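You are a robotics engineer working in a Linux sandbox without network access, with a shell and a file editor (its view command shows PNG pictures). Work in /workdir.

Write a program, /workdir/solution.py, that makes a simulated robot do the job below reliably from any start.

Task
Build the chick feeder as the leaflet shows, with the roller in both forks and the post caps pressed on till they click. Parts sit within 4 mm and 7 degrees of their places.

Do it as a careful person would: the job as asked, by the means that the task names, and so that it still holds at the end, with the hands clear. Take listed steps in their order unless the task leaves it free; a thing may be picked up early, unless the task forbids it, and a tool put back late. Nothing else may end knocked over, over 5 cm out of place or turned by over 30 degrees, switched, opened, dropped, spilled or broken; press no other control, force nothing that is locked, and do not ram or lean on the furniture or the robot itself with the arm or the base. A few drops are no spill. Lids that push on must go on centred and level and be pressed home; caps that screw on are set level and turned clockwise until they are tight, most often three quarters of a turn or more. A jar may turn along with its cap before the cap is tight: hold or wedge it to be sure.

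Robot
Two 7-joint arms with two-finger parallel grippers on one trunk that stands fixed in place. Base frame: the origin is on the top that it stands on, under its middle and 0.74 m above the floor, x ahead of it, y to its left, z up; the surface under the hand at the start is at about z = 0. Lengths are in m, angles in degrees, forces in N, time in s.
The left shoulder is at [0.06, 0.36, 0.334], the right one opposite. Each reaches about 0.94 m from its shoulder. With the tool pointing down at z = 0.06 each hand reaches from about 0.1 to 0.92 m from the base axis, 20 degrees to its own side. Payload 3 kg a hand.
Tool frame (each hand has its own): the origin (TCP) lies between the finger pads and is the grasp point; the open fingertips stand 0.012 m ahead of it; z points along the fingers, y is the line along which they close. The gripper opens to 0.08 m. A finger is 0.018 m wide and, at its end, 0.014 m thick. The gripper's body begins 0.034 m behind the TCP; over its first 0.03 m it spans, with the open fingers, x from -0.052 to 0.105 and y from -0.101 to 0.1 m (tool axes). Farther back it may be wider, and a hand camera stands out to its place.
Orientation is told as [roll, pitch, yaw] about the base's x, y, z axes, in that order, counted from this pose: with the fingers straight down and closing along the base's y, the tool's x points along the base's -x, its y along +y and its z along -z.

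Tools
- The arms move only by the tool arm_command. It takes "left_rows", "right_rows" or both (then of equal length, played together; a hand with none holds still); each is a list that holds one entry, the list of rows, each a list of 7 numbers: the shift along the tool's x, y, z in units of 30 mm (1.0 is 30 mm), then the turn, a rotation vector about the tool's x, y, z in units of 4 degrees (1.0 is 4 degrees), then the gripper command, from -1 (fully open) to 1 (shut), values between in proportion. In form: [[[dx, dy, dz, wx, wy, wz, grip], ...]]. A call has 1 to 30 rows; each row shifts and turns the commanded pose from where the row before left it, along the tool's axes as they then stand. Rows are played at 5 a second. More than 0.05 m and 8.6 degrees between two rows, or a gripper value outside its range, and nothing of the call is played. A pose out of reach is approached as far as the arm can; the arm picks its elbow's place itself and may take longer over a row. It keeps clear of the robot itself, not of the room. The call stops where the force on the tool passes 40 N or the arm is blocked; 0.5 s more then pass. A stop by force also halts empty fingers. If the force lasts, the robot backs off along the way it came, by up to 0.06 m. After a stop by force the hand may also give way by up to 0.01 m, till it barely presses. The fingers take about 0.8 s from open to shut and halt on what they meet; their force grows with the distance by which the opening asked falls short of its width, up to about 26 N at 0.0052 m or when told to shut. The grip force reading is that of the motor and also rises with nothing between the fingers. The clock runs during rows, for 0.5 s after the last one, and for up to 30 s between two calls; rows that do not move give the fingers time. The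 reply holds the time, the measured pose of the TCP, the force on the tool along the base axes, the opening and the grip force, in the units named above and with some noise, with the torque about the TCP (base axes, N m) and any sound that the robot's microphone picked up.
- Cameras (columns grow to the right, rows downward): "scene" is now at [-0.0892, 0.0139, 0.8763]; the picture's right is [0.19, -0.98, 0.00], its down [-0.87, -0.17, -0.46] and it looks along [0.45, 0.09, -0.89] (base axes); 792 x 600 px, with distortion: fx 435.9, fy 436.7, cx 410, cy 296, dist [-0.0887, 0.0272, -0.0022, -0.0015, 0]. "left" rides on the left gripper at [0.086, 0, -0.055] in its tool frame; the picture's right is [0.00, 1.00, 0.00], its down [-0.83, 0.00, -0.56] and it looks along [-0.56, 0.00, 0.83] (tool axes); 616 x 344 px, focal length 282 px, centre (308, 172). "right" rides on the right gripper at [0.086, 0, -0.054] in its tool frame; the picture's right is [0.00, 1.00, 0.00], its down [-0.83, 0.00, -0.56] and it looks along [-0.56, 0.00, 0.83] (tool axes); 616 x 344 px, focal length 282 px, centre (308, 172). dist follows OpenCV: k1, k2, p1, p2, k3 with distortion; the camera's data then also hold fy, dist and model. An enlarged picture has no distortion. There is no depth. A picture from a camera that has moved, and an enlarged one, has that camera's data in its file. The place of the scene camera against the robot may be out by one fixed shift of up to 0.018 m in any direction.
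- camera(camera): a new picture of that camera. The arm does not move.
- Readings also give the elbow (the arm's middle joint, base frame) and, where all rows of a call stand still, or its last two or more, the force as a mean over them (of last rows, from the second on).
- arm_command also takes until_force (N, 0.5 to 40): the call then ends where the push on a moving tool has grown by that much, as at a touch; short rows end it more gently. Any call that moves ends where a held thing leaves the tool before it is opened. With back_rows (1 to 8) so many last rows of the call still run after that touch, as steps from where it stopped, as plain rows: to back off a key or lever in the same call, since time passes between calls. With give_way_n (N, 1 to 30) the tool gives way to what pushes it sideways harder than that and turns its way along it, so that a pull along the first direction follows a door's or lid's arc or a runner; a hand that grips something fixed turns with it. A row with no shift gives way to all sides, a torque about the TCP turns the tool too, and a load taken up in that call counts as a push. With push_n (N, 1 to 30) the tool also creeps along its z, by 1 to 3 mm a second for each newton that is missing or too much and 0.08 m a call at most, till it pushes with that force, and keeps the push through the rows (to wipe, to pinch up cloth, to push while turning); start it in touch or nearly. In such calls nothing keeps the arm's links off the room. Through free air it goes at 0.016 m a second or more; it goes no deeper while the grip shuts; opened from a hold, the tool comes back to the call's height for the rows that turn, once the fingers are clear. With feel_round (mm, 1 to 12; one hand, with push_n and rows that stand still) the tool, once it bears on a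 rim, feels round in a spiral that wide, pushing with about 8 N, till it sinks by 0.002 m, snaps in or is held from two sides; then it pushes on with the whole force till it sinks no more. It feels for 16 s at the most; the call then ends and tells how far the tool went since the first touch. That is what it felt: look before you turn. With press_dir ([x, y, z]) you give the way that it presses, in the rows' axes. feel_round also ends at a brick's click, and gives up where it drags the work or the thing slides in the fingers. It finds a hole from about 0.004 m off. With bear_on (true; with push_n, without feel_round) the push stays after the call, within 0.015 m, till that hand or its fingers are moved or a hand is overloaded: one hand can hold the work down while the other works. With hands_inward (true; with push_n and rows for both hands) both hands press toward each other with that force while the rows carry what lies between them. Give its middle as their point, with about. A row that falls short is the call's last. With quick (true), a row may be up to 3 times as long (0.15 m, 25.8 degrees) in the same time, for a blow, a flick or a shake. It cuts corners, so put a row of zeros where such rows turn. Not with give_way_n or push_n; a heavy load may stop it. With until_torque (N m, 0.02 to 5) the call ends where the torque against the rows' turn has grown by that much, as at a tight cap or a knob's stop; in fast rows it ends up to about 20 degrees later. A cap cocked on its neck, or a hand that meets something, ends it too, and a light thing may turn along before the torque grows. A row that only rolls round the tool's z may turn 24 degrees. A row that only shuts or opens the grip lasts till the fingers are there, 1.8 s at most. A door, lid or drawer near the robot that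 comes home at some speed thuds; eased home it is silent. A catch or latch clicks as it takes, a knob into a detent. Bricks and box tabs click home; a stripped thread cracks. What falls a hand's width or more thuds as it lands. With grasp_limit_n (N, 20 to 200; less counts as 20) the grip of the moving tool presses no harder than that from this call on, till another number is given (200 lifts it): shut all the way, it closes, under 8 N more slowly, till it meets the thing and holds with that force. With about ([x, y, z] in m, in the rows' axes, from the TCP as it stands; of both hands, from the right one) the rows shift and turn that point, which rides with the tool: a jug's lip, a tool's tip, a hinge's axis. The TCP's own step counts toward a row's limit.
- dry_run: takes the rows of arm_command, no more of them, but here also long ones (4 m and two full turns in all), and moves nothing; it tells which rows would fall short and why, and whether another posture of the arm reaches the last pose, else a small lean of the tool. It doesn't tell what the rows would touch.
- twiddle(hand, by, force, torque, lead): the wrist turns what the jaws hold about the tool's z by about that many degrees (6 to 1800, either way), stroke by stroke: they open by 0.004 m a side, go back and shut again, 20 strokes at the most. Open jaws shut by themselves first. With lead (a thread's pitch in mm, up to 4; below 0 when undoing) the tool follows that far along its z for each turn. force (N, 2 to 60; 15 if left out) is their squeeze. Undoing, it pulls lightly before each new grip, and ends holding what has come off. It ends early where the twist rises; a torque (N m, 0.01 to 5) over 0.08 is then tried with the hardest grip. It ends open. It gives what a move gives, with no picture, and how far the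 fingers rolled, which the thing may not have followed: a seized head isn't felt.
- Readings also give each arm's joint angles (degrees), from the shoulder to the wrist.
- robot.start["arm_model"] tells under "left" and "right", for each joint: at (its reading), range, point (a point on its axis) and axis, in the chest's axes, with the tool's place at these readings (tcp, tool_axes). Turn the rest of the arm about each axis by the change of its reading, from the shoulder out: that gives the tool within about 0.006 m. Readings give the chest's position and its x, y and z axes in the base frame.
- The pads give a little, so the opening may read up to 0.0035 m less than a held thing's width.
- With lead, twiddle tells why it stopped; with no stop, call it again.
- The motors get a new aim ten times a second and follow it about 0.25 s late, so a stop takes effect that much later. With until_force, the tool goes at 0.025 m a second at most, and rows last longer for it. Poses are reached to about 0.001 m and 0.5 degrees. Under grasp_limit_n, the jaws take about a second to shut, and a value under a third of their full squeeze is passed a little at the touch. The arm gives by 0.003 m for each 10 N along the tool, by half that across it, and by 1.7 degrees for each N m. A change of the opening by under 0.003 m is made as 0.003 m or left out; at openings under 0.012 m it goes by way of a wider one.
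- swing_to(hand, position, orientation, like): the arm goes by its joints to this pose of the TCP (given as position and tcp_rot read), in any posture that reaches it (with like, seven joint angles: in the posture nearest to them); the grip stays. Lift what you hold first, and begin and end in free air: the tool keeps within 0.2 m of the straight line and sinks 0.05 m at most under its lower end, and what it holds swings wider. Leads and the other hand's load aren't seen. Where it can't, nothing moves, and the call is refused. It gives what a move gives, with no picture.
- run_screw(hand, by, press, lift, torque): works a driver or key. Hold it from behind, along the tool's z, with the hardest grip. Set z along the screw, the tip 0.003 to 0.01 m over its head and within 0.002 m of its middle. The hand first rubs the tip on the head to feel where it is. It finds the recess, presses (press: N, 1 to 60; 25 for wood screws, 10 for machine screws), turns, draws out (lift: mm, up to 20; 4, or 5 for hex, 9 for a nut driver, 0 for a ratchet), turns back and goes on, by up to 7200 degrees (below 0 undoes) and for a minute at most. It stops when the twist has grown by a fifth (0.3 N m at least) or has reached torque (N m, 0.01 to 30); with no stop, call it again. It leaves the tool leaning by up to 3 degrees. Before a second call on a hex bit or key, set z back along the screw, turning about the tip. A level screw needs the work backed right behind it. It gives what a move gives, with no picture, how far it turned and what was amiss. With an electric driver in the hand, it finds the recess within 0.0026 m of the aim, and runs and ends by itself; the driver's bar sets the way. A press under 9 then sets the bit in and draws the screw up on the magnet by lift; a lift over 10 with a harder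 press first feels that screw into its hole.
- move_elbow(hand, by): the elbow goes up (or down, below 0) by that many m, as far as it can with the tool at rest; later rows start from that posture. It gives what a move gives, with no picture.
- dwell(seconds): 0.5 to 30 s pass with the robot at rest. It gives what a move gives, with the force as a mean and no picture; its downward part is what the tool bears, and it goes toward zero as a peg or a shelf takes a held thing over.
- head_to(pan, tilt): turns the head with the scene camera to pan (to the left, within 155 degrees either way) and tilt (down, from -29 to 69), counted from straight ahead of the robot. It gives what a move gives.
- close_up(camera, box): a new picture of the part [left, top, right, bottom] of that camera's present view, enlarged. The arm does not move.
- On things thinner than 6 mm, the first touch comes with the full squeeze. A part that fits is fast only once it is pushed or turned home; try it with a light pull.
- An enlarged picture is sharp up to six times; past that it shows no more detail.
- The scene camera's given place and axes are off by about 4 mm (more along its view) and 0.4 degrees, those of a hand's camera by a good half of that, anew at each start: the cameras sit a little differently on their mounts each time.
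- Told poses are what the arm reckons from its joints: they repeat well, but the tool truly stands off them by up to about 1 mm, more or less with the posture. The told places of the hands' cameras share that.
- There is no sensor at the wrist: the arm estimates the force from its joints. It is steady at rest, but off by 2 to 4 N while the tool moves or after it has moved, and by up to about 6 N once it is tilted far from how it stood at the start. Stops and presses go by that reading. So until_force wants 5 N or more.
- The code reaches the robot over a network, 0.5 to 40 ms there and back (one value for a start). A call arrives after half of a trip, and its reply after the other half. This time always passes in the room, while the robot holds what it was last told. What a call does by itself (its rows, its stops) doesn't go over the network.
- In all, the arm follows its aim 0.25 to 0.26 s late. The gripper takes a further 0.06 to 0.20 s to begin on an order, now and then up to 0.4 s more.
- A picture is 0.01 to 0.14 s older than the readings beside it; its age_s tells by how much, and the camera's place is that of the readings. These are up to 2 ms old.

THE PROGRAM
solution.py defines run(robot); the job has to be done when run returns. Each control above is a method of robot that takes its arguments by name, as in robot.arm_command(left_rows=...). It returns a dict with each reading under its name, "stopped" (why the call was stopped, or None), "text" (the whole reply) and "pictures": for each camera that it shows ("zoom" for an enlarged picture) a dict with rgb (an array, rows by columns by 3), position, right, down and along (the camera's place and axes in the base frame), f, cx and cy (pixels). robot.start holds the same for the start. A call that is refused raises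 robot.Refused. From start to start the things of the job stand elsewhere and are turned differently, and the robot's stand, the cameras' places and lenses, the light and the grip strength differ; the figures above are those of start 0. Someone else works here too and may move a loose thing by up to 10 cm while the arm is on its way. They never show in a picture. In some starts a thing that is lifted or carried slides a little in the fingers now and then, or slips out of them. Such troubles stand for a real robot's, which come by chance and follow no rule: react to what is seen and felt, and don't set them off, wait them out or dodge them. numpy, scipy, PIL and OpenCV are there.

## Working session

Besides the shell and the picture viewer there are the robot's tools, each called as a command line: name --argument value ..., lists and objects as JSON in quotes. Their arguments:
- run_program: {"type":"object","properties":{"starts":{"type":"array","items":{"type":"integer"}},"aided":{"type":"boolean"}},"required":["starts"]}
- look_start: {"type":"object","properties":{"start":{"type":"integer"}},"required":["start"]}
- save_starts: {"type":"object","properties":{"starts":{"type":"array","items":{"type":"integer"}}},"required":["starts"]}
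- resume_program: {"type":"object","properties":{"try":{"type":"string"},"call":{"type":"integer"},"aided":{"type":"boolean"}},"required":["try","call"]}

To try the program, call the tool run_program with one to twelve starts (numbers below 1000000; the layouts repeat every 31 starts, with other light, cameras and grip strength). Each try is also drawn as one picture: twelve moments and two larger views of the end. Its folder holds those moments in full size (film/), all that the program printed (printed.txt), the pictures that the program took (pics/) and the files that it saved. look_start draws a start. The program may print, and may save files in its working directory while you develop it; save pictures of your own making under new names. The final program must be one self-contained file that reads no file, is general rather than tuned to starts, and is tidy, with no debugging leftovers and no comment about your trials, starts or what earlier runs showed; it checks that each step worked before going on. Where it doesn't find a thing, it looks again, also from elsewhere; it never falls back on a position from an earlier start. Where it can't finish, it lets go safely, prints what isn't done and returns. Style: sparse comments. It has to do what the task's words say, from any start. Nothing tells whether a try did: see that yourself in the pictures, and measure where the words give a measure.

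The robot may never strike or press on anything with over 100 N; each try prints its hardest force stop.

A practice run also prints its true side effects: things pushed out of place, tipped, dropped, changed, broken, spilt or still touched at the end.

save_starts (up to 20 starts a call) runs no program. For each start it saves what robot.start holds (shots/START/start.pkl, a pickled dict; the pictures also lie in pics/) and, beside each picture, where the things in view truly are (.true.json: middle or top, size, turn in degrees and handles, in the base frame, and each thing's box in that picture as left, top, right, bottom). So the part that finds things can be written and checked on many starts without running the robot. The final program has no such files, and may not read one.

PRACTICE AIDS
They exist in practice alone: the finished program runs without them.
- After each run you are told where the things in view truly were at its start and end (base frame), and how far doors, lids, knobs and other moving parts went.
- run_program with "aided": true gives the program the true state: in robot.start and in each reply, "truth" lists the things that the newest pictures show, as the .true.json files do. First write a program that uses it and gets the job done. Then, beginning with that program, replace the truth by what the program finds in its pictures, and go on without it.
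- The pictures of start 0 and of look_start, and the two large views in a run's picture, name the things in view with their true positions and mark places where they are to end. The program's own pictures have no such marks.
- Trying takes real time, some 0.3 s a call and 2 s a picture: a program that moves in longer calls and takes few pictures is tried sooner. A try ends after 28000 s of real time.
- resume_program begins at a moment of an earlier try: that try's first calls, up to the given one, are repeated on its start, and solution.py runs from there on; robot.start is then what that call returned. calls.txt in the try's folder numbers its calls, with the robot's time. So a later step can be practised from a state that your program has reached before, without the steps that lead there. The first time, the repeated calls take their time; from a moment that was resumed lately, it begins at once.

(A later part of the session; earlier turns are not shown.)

```bash
cd /workdir && cat src/g_plan.py
```

```text
# ---------------------------------------------------------------- the room and the ways through it

JIG = Shape("jig", [box(186, 76, (-38, -25))])
STAND = Shape("stand", [box((0, 195), 210, (0, 4))])
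RACKS = {HOOP: Shape("rack", [box(18, 55, (0, 20))]), DIVIDER: Shape("rack", [box(21, 34, (0, 17))]),
         POST: Shape("rack", [box(28, 28, (0, 26))])}


def grounded(shape, T):
    return raised(T, -lowest([(shape, T)]))


def laid(shape, T, top):
    """The thing at T, turned the shortest way until that axis of it points up, and put on the table."""
    return grounded(shape, shape.turned(T, Rotation.align_vectors([T[2, :3]], [top])[0].as_matrix()))


def off_table(T, width):
    """The tool's pose, raised as far as the hand needs to be clear of the table."""
    return raised(T, max(0.0, 2 * MM - lowest(hand_at(T, width))))


class Part:
    """A part at T. Rest is the height at which it stands level, or None where it lies anyhow, as its views show."""

    def __init__(self, shape, T, rest):
        self.shape, self.T, self.rest = shape, T, rest
        self.built = self.held = self.handy = False
        self.failed, self.views = [], []
        self.settle()

    def settle(self):
        """Takes out of the measured pose what the way that the part rests rules out."""
        shape, T = self.shape, self.T
        self.level = self.rest is not None or shape is ROLLER
        if self.level:
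            lean = -np.arcsin(T[2, 0]) / DEG * (shape is HOOP or self.rest is None)
            self.T = shift(*T[:2, 3], T[2, 3] if self.rest is None else self.rest) @ spin(y=lean, z=heading_of(T))
        elif shape not in RACKS or not self.upright:
            flat = laid(shape, T, self.top)
            if np.abs(carry(flat - T, shape.corners)).max() < 3 * MM:
                self.T, self.level = flat, True

    def doubt(self, mm):
        return (resting_doubt if self.level else tumbled_doubt)(self.shape, self.T, mm)

    def distrust(self, hand, grasp):
        """What a grasp costs for being like those that have failed."""
        alike = [np.linalg.norm(old.T[:3, 3] - grasp.T[:3, 3]) < 12 * MM and abs(old.T[:3, 1] @ grasp.T[:3, 1]) > 0.9
                 for _, old in self.failed]
        return sum(alike) + 1.5 * self.failed.count((hand, grasp)) + 0.7 * sum(old is hand for old, _ in self.failed)

    @property
    def upright(self):
        return self.T[2, 2] > 0.8

    @property
    def top(self):
        return max([*np.eye(3), *-np.eye(3)], key=lambda axis: self.T[2, :3] @ axis)

    @property
    def middle(self):
        return carry(self.T, self.shape.middle)


class Room:
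    """What stands where."""

    def __init__(self, trunk, low, high):
        self.low, self.high = low, high
        (_, right), (far, left) = low / MM, high / MM
        beyond = [box((far + 10, far + 400), 2000, 1500), box(2000, (right - 400, right - 60), 1500),
                  box(2000, (left + 150, left + 900), (0, 290))]
        self.bounds = trunk + [(HEAD, np.eye(4)), (Shape("walls", beyond), np.eye(4))]
        self.fixed, self.parts, self.base = [], [], None
        self.to_come = []  # parts imagined in their places, when planning ahead

    def on_table(self, points):
        return ((points[:, :2] > self.low) & (points[:, :2] < self.high)).all(1)

    def things(self, *without):
        gone = [shape for shape, _ in self.to_come]
        parts = [(p.shape, p.T) for p in self.parts if not p.held and p not in without and p.shape not in gone]
        return self.fixed + [(BASE, self.base), (JIG, self.base)] + parts + self.to_come

    def beside_base(self):
        return [thing for thing in self.things() if thing[0] not in (BASE, JIG)]

    def solids(self, *without):
        return Solids(self.bounds + self.things(*without))

    def loose(self, shape):
        return [p for p in self.parts if p.shape is shape and not p.built and not p.held]


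class Grasp:
    """A way to take a part: T is the tool's pose in the part's frame before the jaws shut, shut the pose after.

    A grasp that is askew or aside lets the jaws turn or push the part into line.
    """

    def __init__(self, point, heading, width, cost, tilt=0, along=0, aside=0, askew=0, frame=np.eye(4)):
        self.width, self.pushes = width * MM, bool(aside or askew)
        self.cost = cost + (tilt / 14) ** 2 + abs(aside) / 5 + (askew / 18) ** 2
        self.fine = self.cost < 7  # good enough to put the part in with
        rise = 12 * np.cos(tilt * DEG) + 9 * abs(np.sin(tilt * DEG)) - 12
        centre = frame @ shift(*np.array(point) * MM + UP * rise * MM) @ spin(z=heading)
        lean = spin(y=tilt) @ POINTING_DOWN
        self.shut = centre @ shift(x=along * MM) @ lean
        self.T = centre @ spin(z=askew) @ shift(along * MM, aside * MM) @ lean
        across_jaws = width * (np.cos(askew * DEG) + abs(np.sin(askew * DEG)))
        self.opening = min((across_jaws + 18 + 2 * abs(aside)) * MM, OPEN)


def grasps(point, heading, width, cost=0.0, tilts=(15, 30, 45), alongs=(), asides=(), askews=(), lean=15):
    def both(values):
        return [0] + [s * v for v in values for s in (-1, 1)]

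    return [Grasp(point, heading + side, width, cost + abs(along) / lean, tilt, along, aside, askew)
            for side, tilt, along, aside, askew in itertools.product((0, 180), *map(both, (tilts, alongs, asides, askews)))]


def pinches(shape, spots, axes):
    return [(spot, np.eye(3)[axis], float(2 * shape.half[axis] / MM)) for spot in spots for axis in axes]


GRASPS = {
    TROUGH: grasps((0, 0, 26), 0, 56, alongs=(35, 70, 100)),
    DIVIDER: grasps((0, 0, 52), 90, 5),
    HOOP: grasps((0, 0, 93.7), 90, 5, tilts=(15, 30)),
    POST: grasps((0, 0, 133), 0, 26, tilts=(15, 30)) + grasps((0, 0, 133), 90, 26, 0.5, tilts=(15, 30)),
    ROLLER: grasps((0, 0, 3), 0, 26, alongs=(30, 60, 90, 120), asides=(20,)) + [
        grasp for end in (-147, 147) for grasp in grasps((end, 0, 2), 0, 6, 12.0)],
    CAP: [grasp for heading in (0, 90) for grasp in grasps(
        (0, 0, 15), heading, 34, tilts=(15, 30, 45, 60), alongs=(13,), asides=(12,), askews=(20, 38), lean=2)],
}
PINCHES = {  # for parts that have fallen: a point, the line of the jaws or else of the wire, the width in mm
    TROUGH: pinches(TROUGH, grid(across(80, 5), 0, 20), (1,)) + pinches(TROUGH, grid(across(80, 5), (-21, 21), 20), (2,)),
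    DIVIDER: pinches(DIVIDER, grid(0, 0, (10, 20, 38, 48)), (0, 1)) + pinches(DIVIDER, grid(0, (-15, 0, 15), 29), (0, 2)),
    HOOP: [(spot, unit(b - a), 5) for a, b, _ in HOOP.rods for spot in along(a, b, 24 * MM)],
    POST: pinches(POST, grid(0, 0, (10, 30, 50, 72, 95)), (0, 1)),
    ROLLER: [],
    CAP: pinches(CAP, grid(0, 0, (7, 13)), (0, 1)),
}
HOVER = 0.085
MEETING = (0.35, -0.12, 0.26), (0.55, 0.12, 0.36)  # the space in which a part changes hands
Plan = namedtuple("Plan", "cost part hand grasp seat then", defaults=[None])


class Planner:
    """Chooses postures and ways that keep an arm, its hand and its load clear of everything."""

    def __init__(self, rig, room):
        self.rig, self.room = rig, room

    def hand_gap(self, T, width, solids):
        """How far the hand is from coming too near to anything; below zero it is."""
        fingers, body = hand_at(T, width)[:2], hand_at(T, width)[2:]
        if lowest(fingers + body) < 1.5 * MM or Solids(fingers).gap(solids) < 0.8 * MM:
            return -1.0
        return Solids(body).gap(solids) - 5 * MM

    def arm_gap(self, hand, q, solids, other, tool=None):
        """The least distance from the arm to anything at each posture; with tool, also from these balls on it."""
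        arm = hand.arm
        tools, balls = arm.place(q)
        own, own_radii = beads(hand_at(np.eye(4), OPEN / 2)) if tool is None else tool
        own = own @ tools[:, :3, :3].transpose(0, 2, 1) + tools[:, None, :3, 3]
        moving = np.concatenate([balls[:, arm.trunk:], own], 1)
        radii = np.r_[arm.radius[arm.trunk:], own_radii]
        count = len(radii) if tool else len(arm.radius) - arm.trunk
        room = solids.distance(moving[:, :count].reshape(-1, 3)).reshape(len(q), -1)
        gap = (np.minimum(room, moving[:, :count, 2]) - radii[:count]).min(1)
        fore = arm.wrist - arm.trunk
        between = np.linalg.norm(moving[:, fore:, None] - balls[:, None, :arm.trunk], axis=3)
        gap = np.minimum(gap, (between - radii[fore:, None] - arm.radius[:arm.trunk]).min((1, 2)) - 0.03)
        between = cdist(moving.reshape(-1, 3), other[0]) - other[1]
        return np.minimum(gap, (between.min(1).reshape(len(q), -1) - radii).min(1) - 0.03)

    def parked_body(self, hand):
        idle = copy.copy(hand)
        (idle.T, idle.q), idle.part = hand.park, None
        return idle.body()

    def surroundings(self, other):
        """The solids and the balls to keep clear of. The other hand may be approached if it holds out a part."""
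        if not other.part:
            return self.room.solids(), other.body()
        offered = hand_at(other.T, other.width) + [(other.part.shape, other.part.T)]
        balls = other.arm.place(other.q[None])[1][0], other.arm.radius
        return Solids(self.room.bounds + self.room.things() + offered), balls

    def reach(self, hand, poses, width, solids, other, give=0.0):
        """The cost and the first posture of going through the poses, or None. Give narrows the margins."""
        gaps, arm, most = [], hand.arm, 9 + give / MM
        for T in poses[::-1]:
            gaps.append(self.hand_gap(T, width, solids))
            if gaps[-1] < -give:
                return None
        options = arm.postures(poses[-1])
        if not len(options):
            return None
        options = options[np.argsort(arm.strain(options))]
        options = options[np.sort(np.unique(np.rint(options[:, :6] / 10), axis=0, return_index=True)[1])[:40]]
        room = self.arm_gap(hand, options, solids, other)
        costs = np.where(room > 5 * MM - give, arm.strain(options) + 20 * np.maximum(0, 0.05 - room), np.inf)
        for _ in range(3):
            q, cost = options[costs.argmin()], costs.min()
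            costs[np.abs(options - q).max(1) < 25] = np.inf
            for T in poses[-2::-1]:
                q = arm.follow(q, T) if cost < most else None
                if q is None or self.arm_gap(hand, q[None], solids, other)[0] < 5 * MM - give:
                    break
                cost = max(cost, arm.strain(q[None])[0])
            else:
                if cost < most:
                    return cost + 80 * max(0, 0.015 - min(gaps)), q
        return None

    def approach(self, hand, T, width, solids, other, height=HOVER, give=0.0, lengthwise=False):
        """The cost, the direction and the first posture of the best way in to T, or None."""
        leaning, rolled = T[2, 2] > -0.99 and height == HOVER, abs(T[2, 1]) > 0.15
        for way in [-T[:3, 2]] if lengthwise or rolled else [UP] + [-T[:3, 2], unit(-T[:3, 2] * (2, 2, 1))] * bool(leaning):
            found = self.reach(hand, [raised(T, h, way) for h in np.linspace(height, 0, 4)], width, solids, other, give)
            if found:
                return found[0], way, found[1]
        return None

    def plan(self, part, seats, height, fine=True):
        """The best hand, grasp, way in, posture and seat for taking the part to one of the seats, or None."""
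        around, there = self.room.solids(), self.room.solids(part)
        others = {hand: self.parked_body(self.rig.other(hand)) for hand in self.rig.hands}
        best, known = None, {}
        cradled = Solids([(part.shape, part.T)]).gap(Solids(self.room.fixed)) < 5 * MM
        options = [(grasp.cost + part.distrust(hand, grasp), grasp, hand)
                   for grasp, hand in itertools.product(GRASPS[part.shape], self.rig.hands)
                   if part.upright and (grasp.fine or not fine) and not (cradled and grasp.pushes)]
        for least, grasp, hand in sorted(options, key=lambda option: option[0]):
            if best and least + 0.4 > best.cost:
                break
            pick = self.approach(hand, part.T @ grasp.T, grasp.opening, around, others[hand])
            for seat in seats if pick else ():
                T = seat @ grasp.shut
                key = (hand, grasp.width, *np.round(T, 3).ravel())
                if key not in known:
                    known[key] = self.approach(hand, T, grasp.width + 12 * MM, there, others[hand], height)
                if known[key]:
                    travel = np.abs(np.r_[known[key][2] - pick[2], pick[2] - hand.q]).sum() / 1500
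                    cost = least + pick[0] + known[key][0] + travel
                    if not best or cost < best.cost:
                        best = Plan(cost, part, hand, grasp, seat)
        return best

    def deepest(self, part, solids):
        """Grasps of a part that lies anyhow, each as deep as there is room for."""
        for spot, line, width in PINCHES[part.shape]:
            line = part.T[:3, :3] @ line
            y = unit(np.cross(UP, line)) if part.shape is HOOP else line
            x = unit(np.cross(y, UP))
            frame = inverse(part.T) @ pose(carry(part.T, spot), np.column_stack([x, y, np.cross(x, y)]))
            askews = (0, -25, 25) if abs(y[2]) < 0.1 and width > 20 else (0,) * int(abs(y[2]) < 0.6)
            for heading, tilt, askew in itertools.product((0, 180), range(-60, 61, 15), askews):
                options = (Grasp((0, 0, up), heading, width, up / 4, tilt, askew=askew, frame=frame)
                           for up in (0, 3, 6, 8, 10, 11.2, 12))
                yield from itertools.islice((g for g in options if self.hand_gap(part.T @ g.T, g.opening, solids) > 0), 1)

    def pickups(self, part):
        """Plans for picking up a fallen part anyhow, the best first."""
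        around, found = self.room.solids(), []
        for hand, grasp in itertools.product(self.rig.hands, self.deepest(part, around)):
            way = self.approach(hand, part.T @ grasp.T, grasp.opening, around, self.parked_body(self.rig.other(hand)))
            found += [Plan(way[0] + grasp.cost + part.distrust(hand, grasp), part, hand, grasp, None)] if way else []
        return sorted(found, key=lambda plan: plan.cost)

    def meeting(self, giver, grasp):
        """The cost, the pose and the posture in which the giver best holds out its part to be taken by that grasp."""
        taker, noise, found = self.rig.other(giver), np.random.default_rng(0), []
        solids, parked, side = self.room.solids(giver.part), self.parked_body(taker), np.sign(giver.arm.point[0, 1])
        turns = Rotation.from_quat(noise.normal(size=(2000, 4))).as_matrix()
        handy = turns[..., 2] @ (0.3, -side, -0.7) + turns @ (giver.hold @ grasp.T)[:3, 2] @ (0.3, side, -0.7)
        posed = copy.copy(giver)
        posed.part = copy.copy(giver.part)
        for rotation in turns[np.argsort(-handy)[:50]]:
            posed.T = pose(noise.uniform(*MEETING), rotation)
            offer = self.reach(giver, [posed.T @ shift(z=-back) for back in (0, 0.03, 0.06)], giver.width, solids, parked)
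            if offer and len(found) < 6:
                posed.q, posed.part.T = offer[1], posed.T @ giver.hold
                take = self.approach(taker, posed.part.T @ grasp.T, grasp.opening, *self.surroundings(posed), lengthwise=True)
                if take:
                    found.append((offer[0] + take[0], posed.T, posed.q))
        return min(found, key=lambda option: option[0], default=None)

    def relay(self, part, seats, height):
        """A plan in which one hand picks up a fallen part and the other takes it over to put it in, or None."""
        if part.rest is not None:
            return None
        there, givings, takings, found = self.room.solids(part), self.pickups(part), {}, []
        for hand, grasp, seat in itertools.product(self.rig.hands, GRASPS[part.shape], seats):
            if givings and grasp.cost < 5 and not grasp.pushes:
                way = self.approach(hand, seat @ grasp.shut, grasp.width + 12 * MM, there,
                                    self.parked_body(self.rig.other(hand)), height)
                takings.setdefault((hand, grasp), []).extend([Plan(way[0] + grasp.cost, part, hand, grasp, seat)] if way else [])
        pairs = [(giving, min(plans, key=lambda plan: plan.cost)) for giving in givings for (hand, _), plans in takings.items()
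                 if plans and hand is not giving.hand]
        tried = 0
        for giving, taking in sorted(pairs, key=lambda pair: pair[0].cost + pair[1].cost):
            if tried == 12 or len(found) == 4:
                break
            gap = min(Solids(hand_at(a.shut @ shift(z=-back), a.width + 18 * MM)).gap(Solids(hand_at(b.shut, b.width)))
                      for a, b in itertools.permutations((giving.grasp, taking.grasp)) for back in (0, 0.015, 0.04))
            if gap > 9 * MM:
                tried += 1
                giver = copy.copy(giving.hand)
                giver.part, giver.hold, giver.width = part, inverse(giving.grasp.shut), giving.grasp.width
                meeting = self.meeting(giver, taking.grasp)
                if meeting:
                    cost = giving.cost + taking.cost + meeting[0] + 100 * max(0, 0.02 - gap)
                    found.append(giving._replace(cost=cost, then=taking))
        return min((plan for plan in found if plan.cost < 7), key=lambda plan: plan.cost, default=None)

    def plan_ahead(self, part, seats, height, to_come):
        self.room.to_come = to_come
        plan = self.plan(part, seats, height)
        self.room.to_come = []
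        return plan

    def open_spots(self, part, rest):
        """The part's pose rest, shifted and turned to places on the open table, the nearest first."""
        solids, options, given = self.room.solids(part), [], []
        spots = grid(np.arange(150, 720, 40), np.arange(-640, 641, 40), 0)
        spots = spots[self.room.on_table(spots + (0.1, 0.1, 0)) & self.room.on_table(spots - (0.1, 0.1, 0))]
        for turned in range(0, 360, 30):
            T = spin(z=turned) @ shift(*-carry(rest, part.shape.middle)[:2]) @ rest
            points = carry(raised(T, 0.02), LOOKS[part.shape].core[::3])
            room = solids.distance((spots[:, None] + points).reshape(-1, 3)).reshape(len(spots), -1).min(1)
            costs = np.linalg.norm(spots - part.middle, axis=1) + 8 * np.maximum(0, 0.09 - room)
            options += [(costs[i], shift(*spots[i]) @ T) for i in np.flatnonzero(room > 0.04)]
        for _, T in sorted(options, key=lambda option: option[0]):
            if all(apart(T, other)[0] > 0.07 for other in given):
                given.append(T)
                yield T

    def free_spots(self, part, seats, height, to_come=()):
        """Poses on the open table from which the part can well be taken to its seats."""
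        was, found = part.T, []
        if part.shape in RACKS:
            return found
        for part.T in list(itertools.islice(self.open_spots(part, laid(part.shape, was, UP)), 25)):
            plan = len(found) < 3 and self.plan_ahead(part, seats, height, list(to_come))
            found += [part.T] * bool(plan and plan.cost < 2.5)
        part.T = was
        return [T @ twin for T in found for twin in part.shape.twins if twin[2, 2] > 0]

    def rescue(self, part):
        """A plan that takes a fallen part to the open table and lays it there, the right way up if it can stand so."""
        shape, there, pickups = part.shape, self.room.solids(part), self.pickups(part)
        flat = [side * axis for axis, half in zip(np.eye(3), shape.half) for side in (1, -1) if half < 2 * shape.half.min()]
        for top in sorted(flat, key=lambda axis: -2 * axis[2] - part.T[2, :3] @ axis):
            rest = laid(shape, part.T, top)
            drops = [(-lowest(hand_at(rest @ plan.grasp.shut, plan.grasp.opening)) / MM, plan) for plan in pickups]
            fitting = sorted((pair for pair in drops if pair[0] < 10), key=lambda pair: max(pair[0], 0) / 3 + pair[1].cost)
            spots = list(itertools.islice(self.open_spots(part, rest), 6))
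            for spot, (_, plan), turned in itertools.product(spots, fitting[:6], range(0, 360, 45)):
                spot = shape.turned(spot, turn(top * turned * DEG))
                width, other = plan.grasp.width + 12 * MM, self.parked_body(self.rig.other(plan.hand))
                way = self.approach(plan.hand, off_table(spot @ plan.grasp.shut, width), width, there, other, 0.04)
                if way and way[0] < 2 and Solids([(shape, spot)]).gap(there) > 0.04:
                    return plan._replace(seat=spot)
        return None

    def vantages(self, hands, points, distance, headings, slant):
        """Hands, poses and postures from which a camera sees the points, from about that far and that way."""
        miss = np.random.default_rng(0).normal(size=(1200, 6)) * np.linspace(0, 1.5, 1200)[:, None]
        heading = np.resize(headings, len(miss)) + 20 * miss[:, 0]
        sights = Rotation.from_euler("yz", np.column_stack([12 * miss[:, 1] - slant, heading]), degrees=True).apply(-UP)
        eyes = points.mean(0) - sights * distance * np.exp(0.2 * miss[:, 2:3])
        turns = np.column_stack([15 * miss[:, 3], 20 * miss[:, 4] + 0.7 * (34 - slant), heading + 40 * miss[:, 5]])
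        options = []
        for eye, angles, cost in zip(eyes, turns, (miss ** 2) @ (1, 1, 1, 0.4, 0.2, 0.2)):
            T = shift(*eye) @ spin(*angles) @ POINTING_DOWN @ shift(*-CAMERA[:3, 3])
            seen = carry(inverse(T @ CAMERA), points)
            flat = seen[:, :2] / np.maximum(seen[:, 2:], MM)
            if (np.abs(flat) < (0.95, 0.55)).all():
                options.append((cost + 6 * (flat.mean(0) ** 2).sum(), eye, T))
        options.sort(key=lambda option: option[0])
        rooms = {hand: Solids(self.room.bounds + self.room.things() + self.rig.other(hand).blocks()) for hand in hands}
        others, found = {hand: self.rig.other(hand).body() for hand in hands}, []
        for (cost, eye, T), hand in itertools.product(options, hands):
            while found and found[0][0] < cost + 1.5:
                yield found.pop(0)[1:]
            hidden = rooms[hand].hide(eye, points) | Solids(hand_at(T, hand.width, boom=False)).hide(eye, points)
            if hidden.mean() < 0.45 and self.hand_gap(T, hand.width, rooms[hand]) > 0.015:
                reached = self.reach(hand, [T], hand.width, rooms[hand], others[hand])
                if reached:
                    cost += 4 * hidden.mean() + reached[0] + np.abs(reached[1] - hand.q).sum() / 500
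                    found = sorted(found + [(cost, hand, T, reached[1])], key=lambda option: option[0])
        yield from (option[1:] for option in found)

    def routes(self, hand, goal, refused=()):
        """Lists of postures that lead to the goal posture by swings that touch nothing, plain ones first."""
        arm, solids, other = hand.arm, self.room.solids(), self.rig.other(hand).body()
        tool, ends = beads(hand_at(np.eye(4), hand.width) + hand.load()), np.array([hand.q, goal])
        gaps, poses = self.arm_gap(hand, ends, solids, other, tool), arm.place(ends)[0]
        lean = max(30 if hand.part else 80, 10 + np.arccos(np.clip(-poses[:, 2, 2], -1, 1)).max() / DEG)

        def clear(a, b):
            if any(np.abs(np.array([a, b]) - leg).max() < 20 for leg in refused):
                return False
            path = np.linspace(a, b, int(np.abs(b - a).max() / 2.5) + 4)
            for some in (path[::-5], path):
                tools = arm.place(some)[0]
                away = np.linalg.norm(tools[:, None, :3, 3] - poses[:, :3, 3], axis=2)
                need = np.minimum(0.03, (gaps - 3 * MM + 0.08 * away).min(1))
                if (tools[:, 2, 2] > -np.cos(lean * DEG)).any() or (self.arm_gap(hand, some, solids, other, tool) < need).any():
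                    return False
            return True

        def exits(q):
            found = [q]
            for way in (UP, unit((1, 0, 1)), unit((1, np.sign(arm.point[0, 1]), 1))):
                rung, T = q, arm.place(q[None])[0][0]
                for _ in range(6 if way is UP else 3):
                    T = raised(T, 0.06, way)
                    rung = arm.follow(rung, T) if T[2, 3] < 0.56 else None
                    if rung is None or not clear(q, rung):
                        break
                    found.append(rung)
            return found

        def shortened(path):
            reached = next(i for i in range(len(path) - 1, 0, -1) if i == 1 or clear(path[0], path[i]))
            return [path[reached]] + (shortened(path[reached:]) if reached < len(path) - 1 else [])

        if clear(hand.q, goal):
            yield [goal]
        outs, ins = exits(hand.q), exits(goal)
        for i, j in sorted(itertools.product(range(len(outs)), range(len(ins))), key=lambda p: (sum(p), max(p)))[1:60]:
            if clear(outs[i], ins[j]):
                yield [outs[i]] * (i > 0) + [ins[j]] * (j > 0) + [goal]
        trees = [[[end[0]]] + [[end[0], q] for q in end[1:]] for end in (outs, ins)]  # each branch from its root on
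        noise, weights = np.random.default_rng(0), np.array([1, 1, 0.8, 0.8, 0.4, 0.4, 0.2])
        for turn_of in range(1200):
            grown, met = trees[turn_of % 2], trees[1 - turn_of % 2]
            aim = noise.normal(grown[noise.integers(len(grown))][-1] + noise.random() * (ends[1 - turn_of % 2] - ends[turn_of % 2]) / 2,
                               noise.uniform(4, 20) / weights ** 0.5)
            branch = min(grown, key=lambda b: np.linalg.norm((b[-1] - aim) * weights))
            if arm.slack(aim).min() > 4 and clear(branch[-1], aim):
                grown.append(branch + [aim])
                nearest = min(met, key=lambda b: np.linalg.norm((b[-1] - aim) * weights))
                if clear(aim, nearest[-1]):
                    yield shortened((grown[-1] + nearest[::-1])[::1 - 2 * (turn_of % 2)])
```

```bash
cd /workdir && cat src/f_rig.py; cat dev/dbg.py dev/xd.py dev/xs2.py dev/d.sh dev/s.sh dev/res.sh
```

```text
# ---------------------------------------------------------------- the robot

OPEN = 0.08
FINEST = np.array([MM] * 3 + [0.5 * DEG] * 3)


class Dropped(Trouble):
    """The part has left the fingers."""


class Refusal(Trouble):
    """The robot will not make a move."""


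def numbers(array):
    return np.asarray(array, float).tolist()


def raised(T, height, way=UP):
    return shift(*(way * height)) @ T


class Hand:
    """One arm. T is where its tool is, aim where it was told to be, hold the part's pose in the tool's frame."""

    def __init__(self, name, arm):
        self.name, self.arm = name, arm
        self.grip, self.way, self.homes = -1.0, UP, []
        self.part = self.hold = self.held_width = self.way_out = None
        high = pose((0.45, arm.point[0, 1], 0.6)) @ POINTING_DOWN
        options = arm.postures(high)
        self.park = high, options[arm.strain(options).argmin()]

    def read(self, reply):
        def value(key):
            return np.array(reply[f"{self.name}_{key}"], float)

        self.T = pose(value("position")) @ spin(*value("tcp_rot")) @ POINTING_DOWN
        self.q, self.force = value("joint angles"), value("wrist_force")
        self.width = float(value("gripper_width"))

    def empty(self):
        return self.width < self.held_width - min(self.held_width / 2, 6 * MM)

    def load(self):
        return [(self.part.shape, self.hold)] if self.part else []

    def blocks(self):
        """The hand and the arm as boxes that block a view."""
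        return hand_at(self.T, self.width) + [(KNUCKLE, shift(*ball)) for ball in self.arm.place(self.q[None])[1][0]]

    def body(self):
        """Middles and radii of balls round the whole arm, its hand and what it holds."""
        middles, radii = beads(hand_at(np.eye(4), self.width) + self.load())
        return np.vstack([self.arm.place(self.q[None])[1][0], carry(self.T, middles)]), np.r_[self.arm.radius, radii]


class Rig:
    """Moves the hands and takes pictures."""

    def __init__(self, robot):
        self.robot, self.mounts, self.balance, self.heard = robot, Mounts(), {}, ""
        start = robot.start
        chest = pose(start["chest position"], np.array(start["chest axes"]).T)
        self.hands = [Hand(name, Arm(start["arm_model"][name], chest)) for name in HANDS]
        self.trunk = [(MAST, np.eye(4))] + [(FOOT, shift(*hand.arm.point[0, :2])) for hand in self.hands]
        self.note(start)
        for hand in self.hands:
            hand.aim = hand.T
            hand.lens = carry(inverse(hand.T), start["pictures"][hand.name]["position"])

    def note(self, reply):
        for hand in self.hands:
            hand.read(reply)
        self.heard += str(reply.get("heard") or "")
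        return reply

    def clicked(self):
        return "snap" in self.heard or "click" in self.heard

    def other(self, hand):
        return self.hands[hand.name == HANDS[0]]

    def moved(self, hand, reply, aim):
        self.note(reply)
        hand.aim = hand.T if aim is None or reply["stopped"] else aim
        if hand.part and hand.empty():
            raise Dropped(f"the {hand.part.shape.name} slipped out of the fingers")
        return reply["stopped"]

    def glide(self, hand, target, step=0.025, **options):
        """A straight move. Tells why it was stopped, if it was."""
        distance, angle = apart(hand.aim, target)
        count = int(np.clip(np.ceil(max(distance / step, angle / min(7.0, 300 * step))), 1, 30))
        rows, T, delta = [], hand.aim, offset(hand.aim, target) / count
        for _ in range(count):
            local = delta.reshape(2, 3) @ T[:3, :3]
            rows.append(numbers([*local[0] / 0.03, *local[1] / (4 * DEG), hand.grip]))
            T = nudged(T, delta)
        reply = self.robot.arm_command(**{f"{hand.name}_rows": [rows]}, **options)
        return self.moved(hand, reply, target)

    def go(self, hand, target, **options):
        """A straight move through free air, which has to arrive."""
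        stopped = self.glide(hand, target, **options)
        distance, angle = apart(hand.T, target)
        if distance > 2 * MM or angle > 1.5:
            hand.aim = hand.T
        if distance > 8 * MM or angle > 4:
            raise (Trouble if stopped else Refusal)(f"the {hand.name} hand fell short by {distance / MM:.0f} mm")

    def trim(self, hand, target, point=(0, 0, 0)):
        """Brings a point of the tool as near to its place at the target as the arm's finest steps allow."""
        for _ in range(3):
            delta = np.rint(offset(hand.T, target) / FINEST * 0.9) * FINEST
            delta[:3] = 0
            delta[:3] = np.rint((carry(target, point) - carry(nudged(hand.T, delta), point)) / MM * 0.95) * MM
            if not delta.any() or self.glide(hand, nudged(hand.aim, delta), step=0.01):
                return

    def feel(self, hand, **options):
        """Presses straight down from where the tool is."""
        down = numbers(-UP @ hand.T[:3, :3])
        rows = [[0.0] * 6 + [hand.grip]] * 5
        return self.moved(hand, self.robot.arm_command(**{f"{hand.name}_rows": [rows]}, press_dir=down, **options), None)

    def jaws(self, hand, width):
        grip = float(np.clip(1 - 2 * width / OPEN, -1, 1))
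        if grip != hand.grip:
            hand.grip = grip
            self.note(self.robot.arm_command(**{f"{hand.name}_rows": [[[0.0] * 6 + [grip]] * 2]}))

    def swing(self, hand, T, q):
        angles = Rotation.from_matrix((T @ inverse(POINTING_DOWN))[:3, :3]).as_euler("xyz", degrees=True)
        try:
            reply = self.robot.swing_to(hand=hand.name, position=numbers(T[:3, 3]), orientation=numbers(angles),
                                        like=numbers(q))
        except self.robot.Refused as refusal:
            raise Refusal(f"the {hand.name} arm cannot swing there: {refusal}")
        if self.moved(hand, reply, T):
            raise Trouble(f"the {hand.name} arm was stopped on its way")

    def view(self, picture, camera):
        blockers = list(self.trunk)
        for hand in self.hands:
            if camera == hand.name:
                blockers += hand_at(hand.T, hand.width, boom=False)
                picture = dict(picture, position=carry(hand.T, hand.lens))  # the tool's reading is the finer one
            else:
                blockers += hand.blocks()
        return View(picture, camera, self.mounts.mend[camera], blockers, self.balance.get(camera, 1.0))

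    def look(self, camera):
        return self.view(self.robot.camera(camera=camera)["pictures"][camera], camera)

    def zoom(self, frame):
        return self.view(self.robot.close_up(camera="scene", box=[int(e) for e in frame])["pictures"]["zoom"], "scene")

    def overview(self):
        """The whole table from the head, put together from enlarged pictures."""
        self.head = self.look("scene")
        view = copy.copy(self.head)
        width, height = view.size * 0.4
        far, near = np.clip(view.project([(0.72, 0, 0), (-0.05, 0, 0)])[0][:, 1], 0, view.size[1])
        frames = [(left, top, left + width, top + height)
                  for top in (far, near - height) for left in np.linspace(0, view.size[0] - width, 3)]
        view.sharpen([self.zoom(frame) for frame in frames], 2.5)
        return view

    def close_up(self, points):
        """An enlarged picture of these points from the head."""
        camera = self.head
        pixels = camera.project(points)[0]
        half = np.maximum(np.ptp(pixels, axis=0) / 2 + 12, camera.size / 12)
        half = min((half / camera.size).max(), 0.5) * camera.size
        middle = np.clip((pixels.min(0) + pixels.max(0)) / 2, half, camera.size - half)
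        return self.zoom([*(middle - half), *(middle + half)])


import pickle,time,traceback,warnings; warnings.simplefilter("ignore")
LOG=[]; TXT=open('log.txt','w'); STATE={}
def say(*a): print(*a,file=TXT,flush=True)
def f3(v,k=1000,n=1): return '['+' '.join('%.*f'%(n,x*k) for x in v)+']'
def fT(T): return f3(T[:3,3])+f3(Rotation.from_matrix(T[:3,:3]).as_euler('xyz',degrees=True),1)
def fd(A,B): d=offset(A,B); return f3(d[:3],1000,2)+f3(d[3:],1/DEG,2)
class Spy:
    def __init__(s,robot): s.r=robot; s.start=robot.start; s.Refused=robot.Refused; s.n=0; s.t=0
    def __getattr__(s,name):
        f=getattr(s.r,name)
        def call(**kw):
            s.n+=1
            try: r=f(**kw)
            except s.r.Refused as e: say('  #%d REFUSED'%s.n,name,kw if name!='arm_command' else '',e); raise
            s.t=r.get('time_s',s.t); job=STATE['job']
            if name in('camera','close_up'):
                p=list(r['pictures'].values())[0]; q=dict(p); q['jpg']=cv2.imencode('.png',q.pop('rgb'),[cv2.IMWRITE_PNG_COMPRESSION,1])[1]
                hs={h.name:h for h in job.rig.hands}
                if kw['camera'] in hs: q['position']=carry(hs[kw['camera']].T,hs[kw['camera']].lens)
                LOG.append(dict(q,cam=kw['camera'],tag=STATE.get('tag',''),truth=r.get('truth'),call=s.n,mend=dict(job.rig.mounts.mend),balance=dict(job.rig.balance),
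                    hands={h.name:(h.T.copy(),h.width,h.q,h.part and h.part.shape.name,h.hold) for h in job.rig.hands},
                    base=job.room and job.room.base,parts=job.room and [(p.shape.name,p.T,p.built,p.held) for p in job.room.parts]))
                STATE['truth']=r.get('truth')
            elif name in('arm_command','swing_to'):
                h=kw.get('hand') or ('left' if 'left_rows' in kw else 'right'); opt={k:v for k,v in kw.items() if not k.endswith('rows') and k not in('hand','position','orientation','like','press_dir')}
                ex=[l for l in r['text'].split('\n') if not l.startswith(('left_','right_','chest','head','time_s','stopped','right joints','left joints','truth'))]
                if name=='swing_to':
                    d=np.abs(np.array(r[h+'_joint angles'])-kw['like']).max()
                    if d>8: ex.append('posture off %.0f: %s vs %s'%(d,r[h+'_joint angles'],np.round(kw['like'])))
                if r['stopped'] or opt or ex: say('  #%d t=%.0f %s %s'%(s.n,s.t,name[:5],h[0]),opt,f3(r[h+'_position']),'F',r[h+'_wrist_force'],'w',r[h+'_gripper_width'],(r['stopped'] or '')[:100],str(ex)[:260] if ex else '')
            return r
        return call
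def wrap(cls,name,before=None,after=None):
    f=getattr(cls,name)
    def g(self,*a,**k):
        if before: before(self,*a,**k)
        r=f(self,*a,**k)
        if after: after(self,r,*a,**k)
        return r
    setattr(cls,name,g)
def tag(t): STATE['tag']=t
def true_of(shape,T):
    names={'trough':'feed trough','hoop':'wire hoop','divider':'trough divider','post':'forked post','roller':'guard roller','cap':'post cap','base':'feeder base'}
    c=carry(T,(0,0,.048) if shape is HOOP else shape.middle); xs=[x for x in STATE.get('truth') or [] if x['name']==names[shape.name]]
    if not xs: return ''
    x=min(xs,key=lambda x:np.linalg.norm(x['centre']-c)); return 'err%s tilt %s'%(f3(c-x['centre']),x['tilt'])
def plan_text(pl):
    g=pl.grasp; return '%s %s cost %.1f tool %s part %s'%(pl.part.shape.name,pl.hand.name,pl.cost,fT(g.T@POINTING_DOWN),fT(pl.part.T))
wrap(Job,'pick',lambda j,pl:(tag('pick '+pl.part.shape.name),say('#%d t=%.0f PICK'%(j.rig.robot.n,j.rig.robot.t),plan_text(pl))),lambda j,r,pl:say('  held',f3([pl.hand.width]),'hold vs nominal',fd(inverse(pl.grasp.shut),pl.hand.hold)))
wrap(Job,'sight',lambda j,h,p,*a,**k:STATE.update(was=p.T),lambda j,r,h,p,*a,**k:say('  sight pic',len(LOG)-1,'%.2f %.2f'%(r.supports[-1],r.lengthwise),fd(STATE['was'],p.T),true_of(p.shape,p.T)))
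FITS=[]
wrap(Fit,'__init__',None,lambda f,r,*a,**k:(FITS.append(f),len(FITS)>20 and FITS.pop(0)))
wrap(Job,'in_fingers',lambda *a:FITS.clear(),lambda j,r,*a:STATE.update(fit=r,fits=list(FITS)))
def after_measure(j,_,h,step,*a,**k):
    fit=STATE['fit']; T=h.T@h.hold; say('  measure pic',len(LOG)-len(fit.supports),'sup',f3(fit.supports,1,2),f3([f.support for f in STATE['fits']],100,0),'dhold',fd(h.T@STATE['was'],T),'vs seat',fd(j.seat(step,T),T),'dbase',f3(offset(STATE['b'],j.room.base)[:3],1000,2),true_of(step.shape,T))
wrap(Job,'measure',lambda j,h,step,*a,**k:(tag('measure '+step.shape.name),STATE.update(was=h.hold,b=j.room.base)),after_measure)
wrap(Job,'lower',None,lambda j,r,h,step,*a,**k:say('  lower ->%.1f (entry %.0f)'%(j.height(h,step)*1000,step.entry*1000),r))
wrap(Job,'build',None,lambda j,r,step:step.part and say('  BUILT',step.shape.name,'%.2f'%FITS[-1].support,fd(j.seat(step,step.part.T),step.part.T),true_of(step.shape,step.part.T)))
wrap(Job,'survey',None,lambda j,r:say('SURVEY t=%.0f base'%j.rig.robot.t,fT(j.room.base),[p.shape.name[0] for p in j.room.parts],{c:fT(m) for c,m in j.rig.mounts.mend.items()},[s[0][0] for s in j.rig.mounts.sightings]))
ALL={s.name:s for s in (BASE,TROUGH,DIVIDER,HOOP,POST,ROLLER,CAP,LEAFLET,STAND)}; ALL.update({'rack '+k.name:v for k,v in RACKS.items()}); NAME={v:k for k,v in ALL.items()}
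def save_state(j):
    r=j.room; st=dict(low=r.low,high=r.high,base=r.base,fixed=[(NAME.get(s,s.boxes),T) for s,T in r.fixed],parts=[dict(vars(p),shape=p.shape.name,failed=[],views=[]) for p in r.parts],
        steps=[r.parts.index(s.part) if s.part else None for s in j.steps],mounts=vars(j.rig.mounts),balance=j.rig.balance,n=j.rig.robot.n,t=j.rig.robot.t,lens=[h.lens for h in j.rig.hands],hands=[(h.aim,h.grip) for h in j.rig.hands])
    pickle.dump(st,open('state_%d.pkl'%j.rig.robot.n,'wb'))
def load_state(j,st):
    rig=j.rig; j.room=r=Room(rig.trunk,st['low'],st['high']); j.planner=Planner(rig,r); r.base=st['base']; r.fixed=[(ALL[n] if isinstance(n,str) else Shape('fixture',n),T) for n,T in st['fixed']]
    for d in st['parts']:
        p=Part(ALL[d['shape']],d['T'],None); vars(p).update(d,shape=p.shape); p.rest=p.rest[2,3] if isinstance(p.rest,np.ndarray) else p.rest; r.parts.append(p)
    for s,i in zip(j.steps,st['steps']): s.part=None if i is None else r.parts[i]
    vars(rig.mounts).update(st['mounts']); rig.balance=st['balance']; rig.robot.n=st['n']
    for h,(a,g) in zip(rig.hands,st['hands']): h.aim,h.grip=a,g
    for h,l in zip(rig.hands,st['lens']): h.lens=l
    rig.head=rig.look('scene')
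wrap(Job,'build',lambda j,step:save_state(j))
wrap(Job,'watch',None,lambda j,r,h,step:say('  watch',len(r),'t=%.0f'%j.rig.robot.t))
wrap(Job,'enter',None,lambda j,r,h,step,a:say('  enter',a,r,'%.1f'%((j.height(h,step)-step.entry)*1000)))
wrap(Job,'fetch',lambda j,p,*a:say('FETCH',p.shape.name,fT(p.T)),lambda j,r,p,*a:say('  fetched',r,fT(p.T)))
wrap(Job,'review',lambda j:tag('review'),lambda j,r:say('  REVIEWED t=%.0f pic %d'%(j.rig.robot.t,len(LOG)),[(p.shape.name,f3(p.T[:3,3],n=0)) for p in j.room.parts if not p.built and p.shape is not HOOP],'missing',[s.name for s in GRASPS if j.missing(s)]))
_ff=find_fallen
_tu=tumbled
def tumbled(shape,views,*a):
    T,s=_tu(shape,views,*a); say('  tumbled',len(views),'%.2f'%s,fT(T),true_of(shape,T)); return T,s
wrap(Job,'hand_over',lambda j,g,pl:(tag('over '+pl.part.shape.name),say('#%d t=%.0f OVER'%(j.rig.robot.n,j.rig.robot.t),plan_text(pl))),lambda j,r,g,pl:say('  handed over',f3([pl.hand.width]),'hold vs nominal',fd(inverse(pl.grasp.shut),pl.hand.hold)))
wrap(Planner,'relay',lambda *a:STATE.update(cpu=time.process_time()),lambda p,r,*a:say('  relay',r and '%.1f'%r.cost,'cpu %.1f'%(time.process_time()-STATE['cpu'])))
def find_fallen(shape,views,*a):
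    t=time.process_time(); f=_ff(shape,views,*a); f and say('  fallen',shape.name,'pic',len(LOG)-1,'views',len(views),'%.2f'%f.support,f3(f.supports,1,2),fT(f.T),true_of(shape,f.T),'cpu %.1f'%(time.process_time()-t)); return f
wrap(Job,'retrieve',lambda j,p,v:(tag('retrieve '+p.shape.name),j.missing(p.shape) and say('  RETRIEVE',p.shape.name,'pic',len(LOG),fT(p.T),p.rest)))
_init=Trouble.__init__
def _ti(self,*a): _init(self,*a); say('  !!',type(self).__name__,*a)
Trouble.__init__=_ti
_Jinit=Job.__init__
def _ji(self,robot): STATE['job']=self; _Jinit(self,robot)
Job.__init__=_ji
_run=run
def run(robot):
    spy=Spy(robot); t=time.time()
    if 'RESUMES' in globals():
        spy.start=dict(robot.start,**robot.dwell(seconds=0.5)); spy.start['pictures']={n:dict(position=(0,0,0)) for n in HANDS}
        STATE['resume']=R=min(RESUMES,key=lambda R:abs(R['t']-spy.start['time_s'])/300+sum(np.linalg.norm(a[:3,3]-spy.start[n+'_position']) for n,(a,g) in zip(HANDS,R['hands']))*10); R['n']+=1
    try: _run(spy)
    except Exception: say(traceback.format_exc()); print(traceback.format_exc()[-70:])
    finally:
        pickle.dump(LOG,open('log.pkl','wb')); say('END t=%.0f calls %d real %.0f cpu %.0f'%(spy.t,spy.n,time.time()-t,time.process_time()))
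wrap(Planner,'rescue',lambda *a:STATE.update(cpu=time.process_time()),lambda p,r,*a:say('  rescue',r and '%.1f'%r.cost,r and fT(r.seat),'cpu %.1f'%(time.process_time()-STATE['cpu'])))

# drop test: opens the jaws part of the way through a carry
DROPS={}; RNG=[]
_carry=Job.carry_to
def _c(self,hand,seats,height):
    sh=hand.part.shape; STATE['key']=sum(bool(s.part) for s in self.steps); n=DROPS.get(STATE['key'],0)
    if not RNG: RNG.append(np.random.default_rng(int(abs(self.room.base[0,3])*1e6)))
    if n<DROP_COUNT.get(sh.name,0) and height>0.0401: STATE['drop']=True
    try: return _carry(self,hand,seats,height)
    finally: STATE['drop']=False
Job.carry_to=_c
_sw=Rig.swing
def _s(self,hand,T,q):
    if STATE.get('drop') and hand.part:
        STATE['drop']=False; sh=hand.part.shape; DROPS[STATE['key']]=DROPS.get(STATE['key'],0)+1
        f=RNG[0].uniform(0.1,0.8); q2=hand.q+f*(q-hand.q); _sw(self,hand,hand.arm.place(q2[None])[0][0],q2)
        say('  DROP',sh.name,'%.2f'%f,fT(hand.T@hand.hold)); self.jaws(hand,hand.width+0.006); self.robot.dwell(seconds=1); self.jaws(hand,0)
        raise Dropped('test drop')
    return _sw(self,hand,T,q)
Rig.swing=_s
RESTARTS=5

# short job with one part of most kinds
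_complete=Job.complete; GAVE=set()
def _cs(self,step):
    i=self.steps.index(step)
    if i not in KEEP or step.shape in GAVE: return
    try: _complete(self,step)
    except Trouble:
        say('  !! GAVE UP'); GAVE.add(step.shape)
        if step.shape in (POST,TROUGH): raise
        self.lost={}; self.steps=[s for s in self.steps]; step.shape_=step.shape
        self.room.parts=[p for p in self.room.parts if not (p.shape is step.shape and p.rest is None and not p.built)]
        for h in self.by_load(): self.free(h)
        MISS.add(step.shape)
MISS=set(); _missing=Job.missing
Job.missing=lambda self,shape:0 if shape in MISS else _missing(self,shape)
Job.complete=_cs
Job.look_ahead=lambda self:None
RESTARTS=4
#!/bin/sh
for d in /workdir/runs/$1*/; do echo "== $(basename $d) $(tail -1 $d/log.txt)"; grep -E "DROP|relay|rescue|handed|BUILT|!!|fetched|Error|missing \['|passed its limit" $d/log.txt | grep -v "test drop\|Refusal" | sed 's/^ *//; s/ *\[[^]]*\]\[[^]]*\]//g; s/cpu.*//; s/REVIEWED.*missing/missing/; s/err\[.*//; s/!! //; s/Trouble //; s/hold vs nominal//; s/BUILT \([a-z]*\).*/+\1/; s/DROP \([a-z]*\).*/DROP \1/' | cut -c1-60 | uniq -c | sed 's/^ *1 //; s/^ *//' | tr '\n' '|' | cut -c1-${W:-1300}; echo; done
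#!/bin/sh
# s.sh RUNPREFIX : short summary of each log of that call
for d in /workdir/runs/$1*/; do echo "== $(basename $d) built $(grep -c BUILT $d/log.txt) snaps $(grep -c snap $d/log.txt) $(tail -1 $d/log.txt)"; grep -E "!!|REFUSED|FETCH|fetched|Error|enter [1-9]|enter . False|thud|missing \['" $d/log.txt | sed 's/^ *//' | cut -c1-${W:-110} | uniq -c | sed 's/^ *1 / /' | head -${N:-10}; done
#!/bin/sh
# res.sh "RUN:CALL RUN:CALL ..." [extras] : logging build that goes on from runs/RUN/state_CALL.pkl (picked by the robot's time)
cd /workdir
python3 - $1 > /tmp/blob.py <<'P'
import sys,base64,pickle,re
sts=[]
for a in sys.argv[1:]:
    run,call=a.split(':'); st=pickle.load(open(f'runs/{run}/state_{call}.pkl','rb'))
    st['t']=float(re.search(r'#%s t=(\d+)'%call,open(f'runs/{run}/log.txt').read()).group(1)) if 't' not in st else st['t']; sts.append(st)
print("\nimport base64\nRESUMES=pickle.loads(base64.b64decode(%r))\nJob.survey=lambda j: load_state(j,STATE['resume'])"%base64.b64encode(pickle.dumps(sts)))
P
shift; dev/build.sh dev/dbg.py /tmp/blob.py "$@"
```

```bash
cd /workdir && dev/d.sh 043; grep -n "#29[0-9]\|#30[0-9]" runs/043_start113/log.txt | cut -c1-260
```

```text
== 043_start113 END t=709 calls 455 real 653 cpu 170
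DROP trough|+trough|DROP divider|relay None |+divider|DROP hoop|relay 1.3 |handed over [3.7] |+hoop|DROP post|relay 5.7 |#298 t=446 swing l {} [363.7 437.2 98.1] F [-6.5, 4.7, 0.5] |the left arm was stopped on its way|relay 6.8 |Moved the post has been moved|relay None |+post|DROP cap|relay None |+cap|

== 043_start114 END t=796 calls 593 real 812 cpu 136
Dropped the trough slipped out of the fingers|DROP trough|+trough|DROP divider|relay None |+divider|DROP hoop|+hoop|DROP post|relay 6.3 |handed over [25.7] |+post|DROP cap|the cap does not go in|+cap|

== 043_start115 END t=504 calls 375 real 478 cpu 80
DROP trough|+trough|DROP divider|relay None |+divider|DROP hoop|relay 2.1 |handed over [3.9] |+hoop|DROP post|relay 4.9 |handed over [25.8] |+post|relay None |DROP cap|relay None |+cap|

== 043_start118 END t=587 calls 422 real 572 cpu 115
Moved the trough has been moved|DROP trough|+trough|DROP divider|relay None |+divider|DROP hoop|relay 1.6 |handed over [3.5] |+hoop|DROP post|relay 3.1 |handed over [25.5] |+post|DROP cap|relay None |+cap|

== 043_start119 END t=750 calls 467 real 677 cpu 165
DROP trough|+trough|DROP divider|missing ['divider']|+divider|DROP hoop|+hoop|DROP post|relay 5.0 |handed over [25.7] |+post|DROP cap|+cap|

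== 043_start120 END t=601 calls 495 real 644 cpu 106
DROP trough|+trough|DROP divider|relay None |+divider|5 relay None |5 fetched False|no hoop was found that can be taken|5 relay None |5 fetched False|no hoop was found that can be taken|5 relay None |5 fetched False|no hoop was found that can be taken|5 relay None |5 fetched False|no hoop was found that can be taken|GAVE UP|DROP post|+post|DROP cap|the cap does not go in|+cap|

133:  #292 t=438 arm_c l {'until_force': 7} [327.1 485.0 35.2] F [1.3, 1.5, -0.1] w 0.0435  
136:#297 t=443 OVER post right cost 0.6 tool [0.0 0.0 133.0][0.0 -0.0 -90.0] part [355.2 480.1 38.2][100.4 2.1 -99.3]
137:  #298 t=446 swing l {} [363.7 437.2 98.1] F [-6.5, 4.7, 0.5] w 0.0255 stopped (left hand): the force on the tool passed its limit at 57 N (the readings are from after the ['stops so far: 1, the hardest at 57 N', 'posture off 155: [98.2, 18.3, -93.9, 168.2
139:  #299 t=450 swing l {} [325.9 485.6 73.0] F [-0.1, -0.2, -1.7] w 0.0255  ['stops so far: 1, the hardest at 57 N']
140:  #300 t=454 arm_c l {'until_force': 6} [327.0 484.3 33.4] F [1.2, -1.1, 1.6] w 0.0255 stopped in row 22 (left hand): the force on the tool changed by as much as was asked; the commanded  ['stops so far: 1, the hardest at 57 N']
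141:  #301 t=456 arm_c l {} [327.0 484.4 33.3] F [1.3, -0.8, 1.4] w 0.0395  ['stops so far: 1, the hardest at 57 N']
142:  #302 t=457 arm_c l {} [326.0 484.4 93.5] F [2.0, 2.4, -0.9] w 0.0395  ['stops so far: 1, the hardest at 57 N']
143:  #303 t=460 swing l {} [21.1 719.2 77.7] F [3.2, 1.8, -0.4] w 0.0395  ['stops so far: 1, the hardest at 57 N']
144:  #304 t=462 swing l {} [473.2 628.0 359.4] F [4.3, 0.7, 1.8] w 0.0395  ['stops so far: 1, the hardest at 57 N']
145:  #305 t=465 swing l {} [449.5 359.9 600.5] F [1.3, 0.0, -1.8] w 0.0395  ['stops so far: 1, the hardest at 57 N']
```

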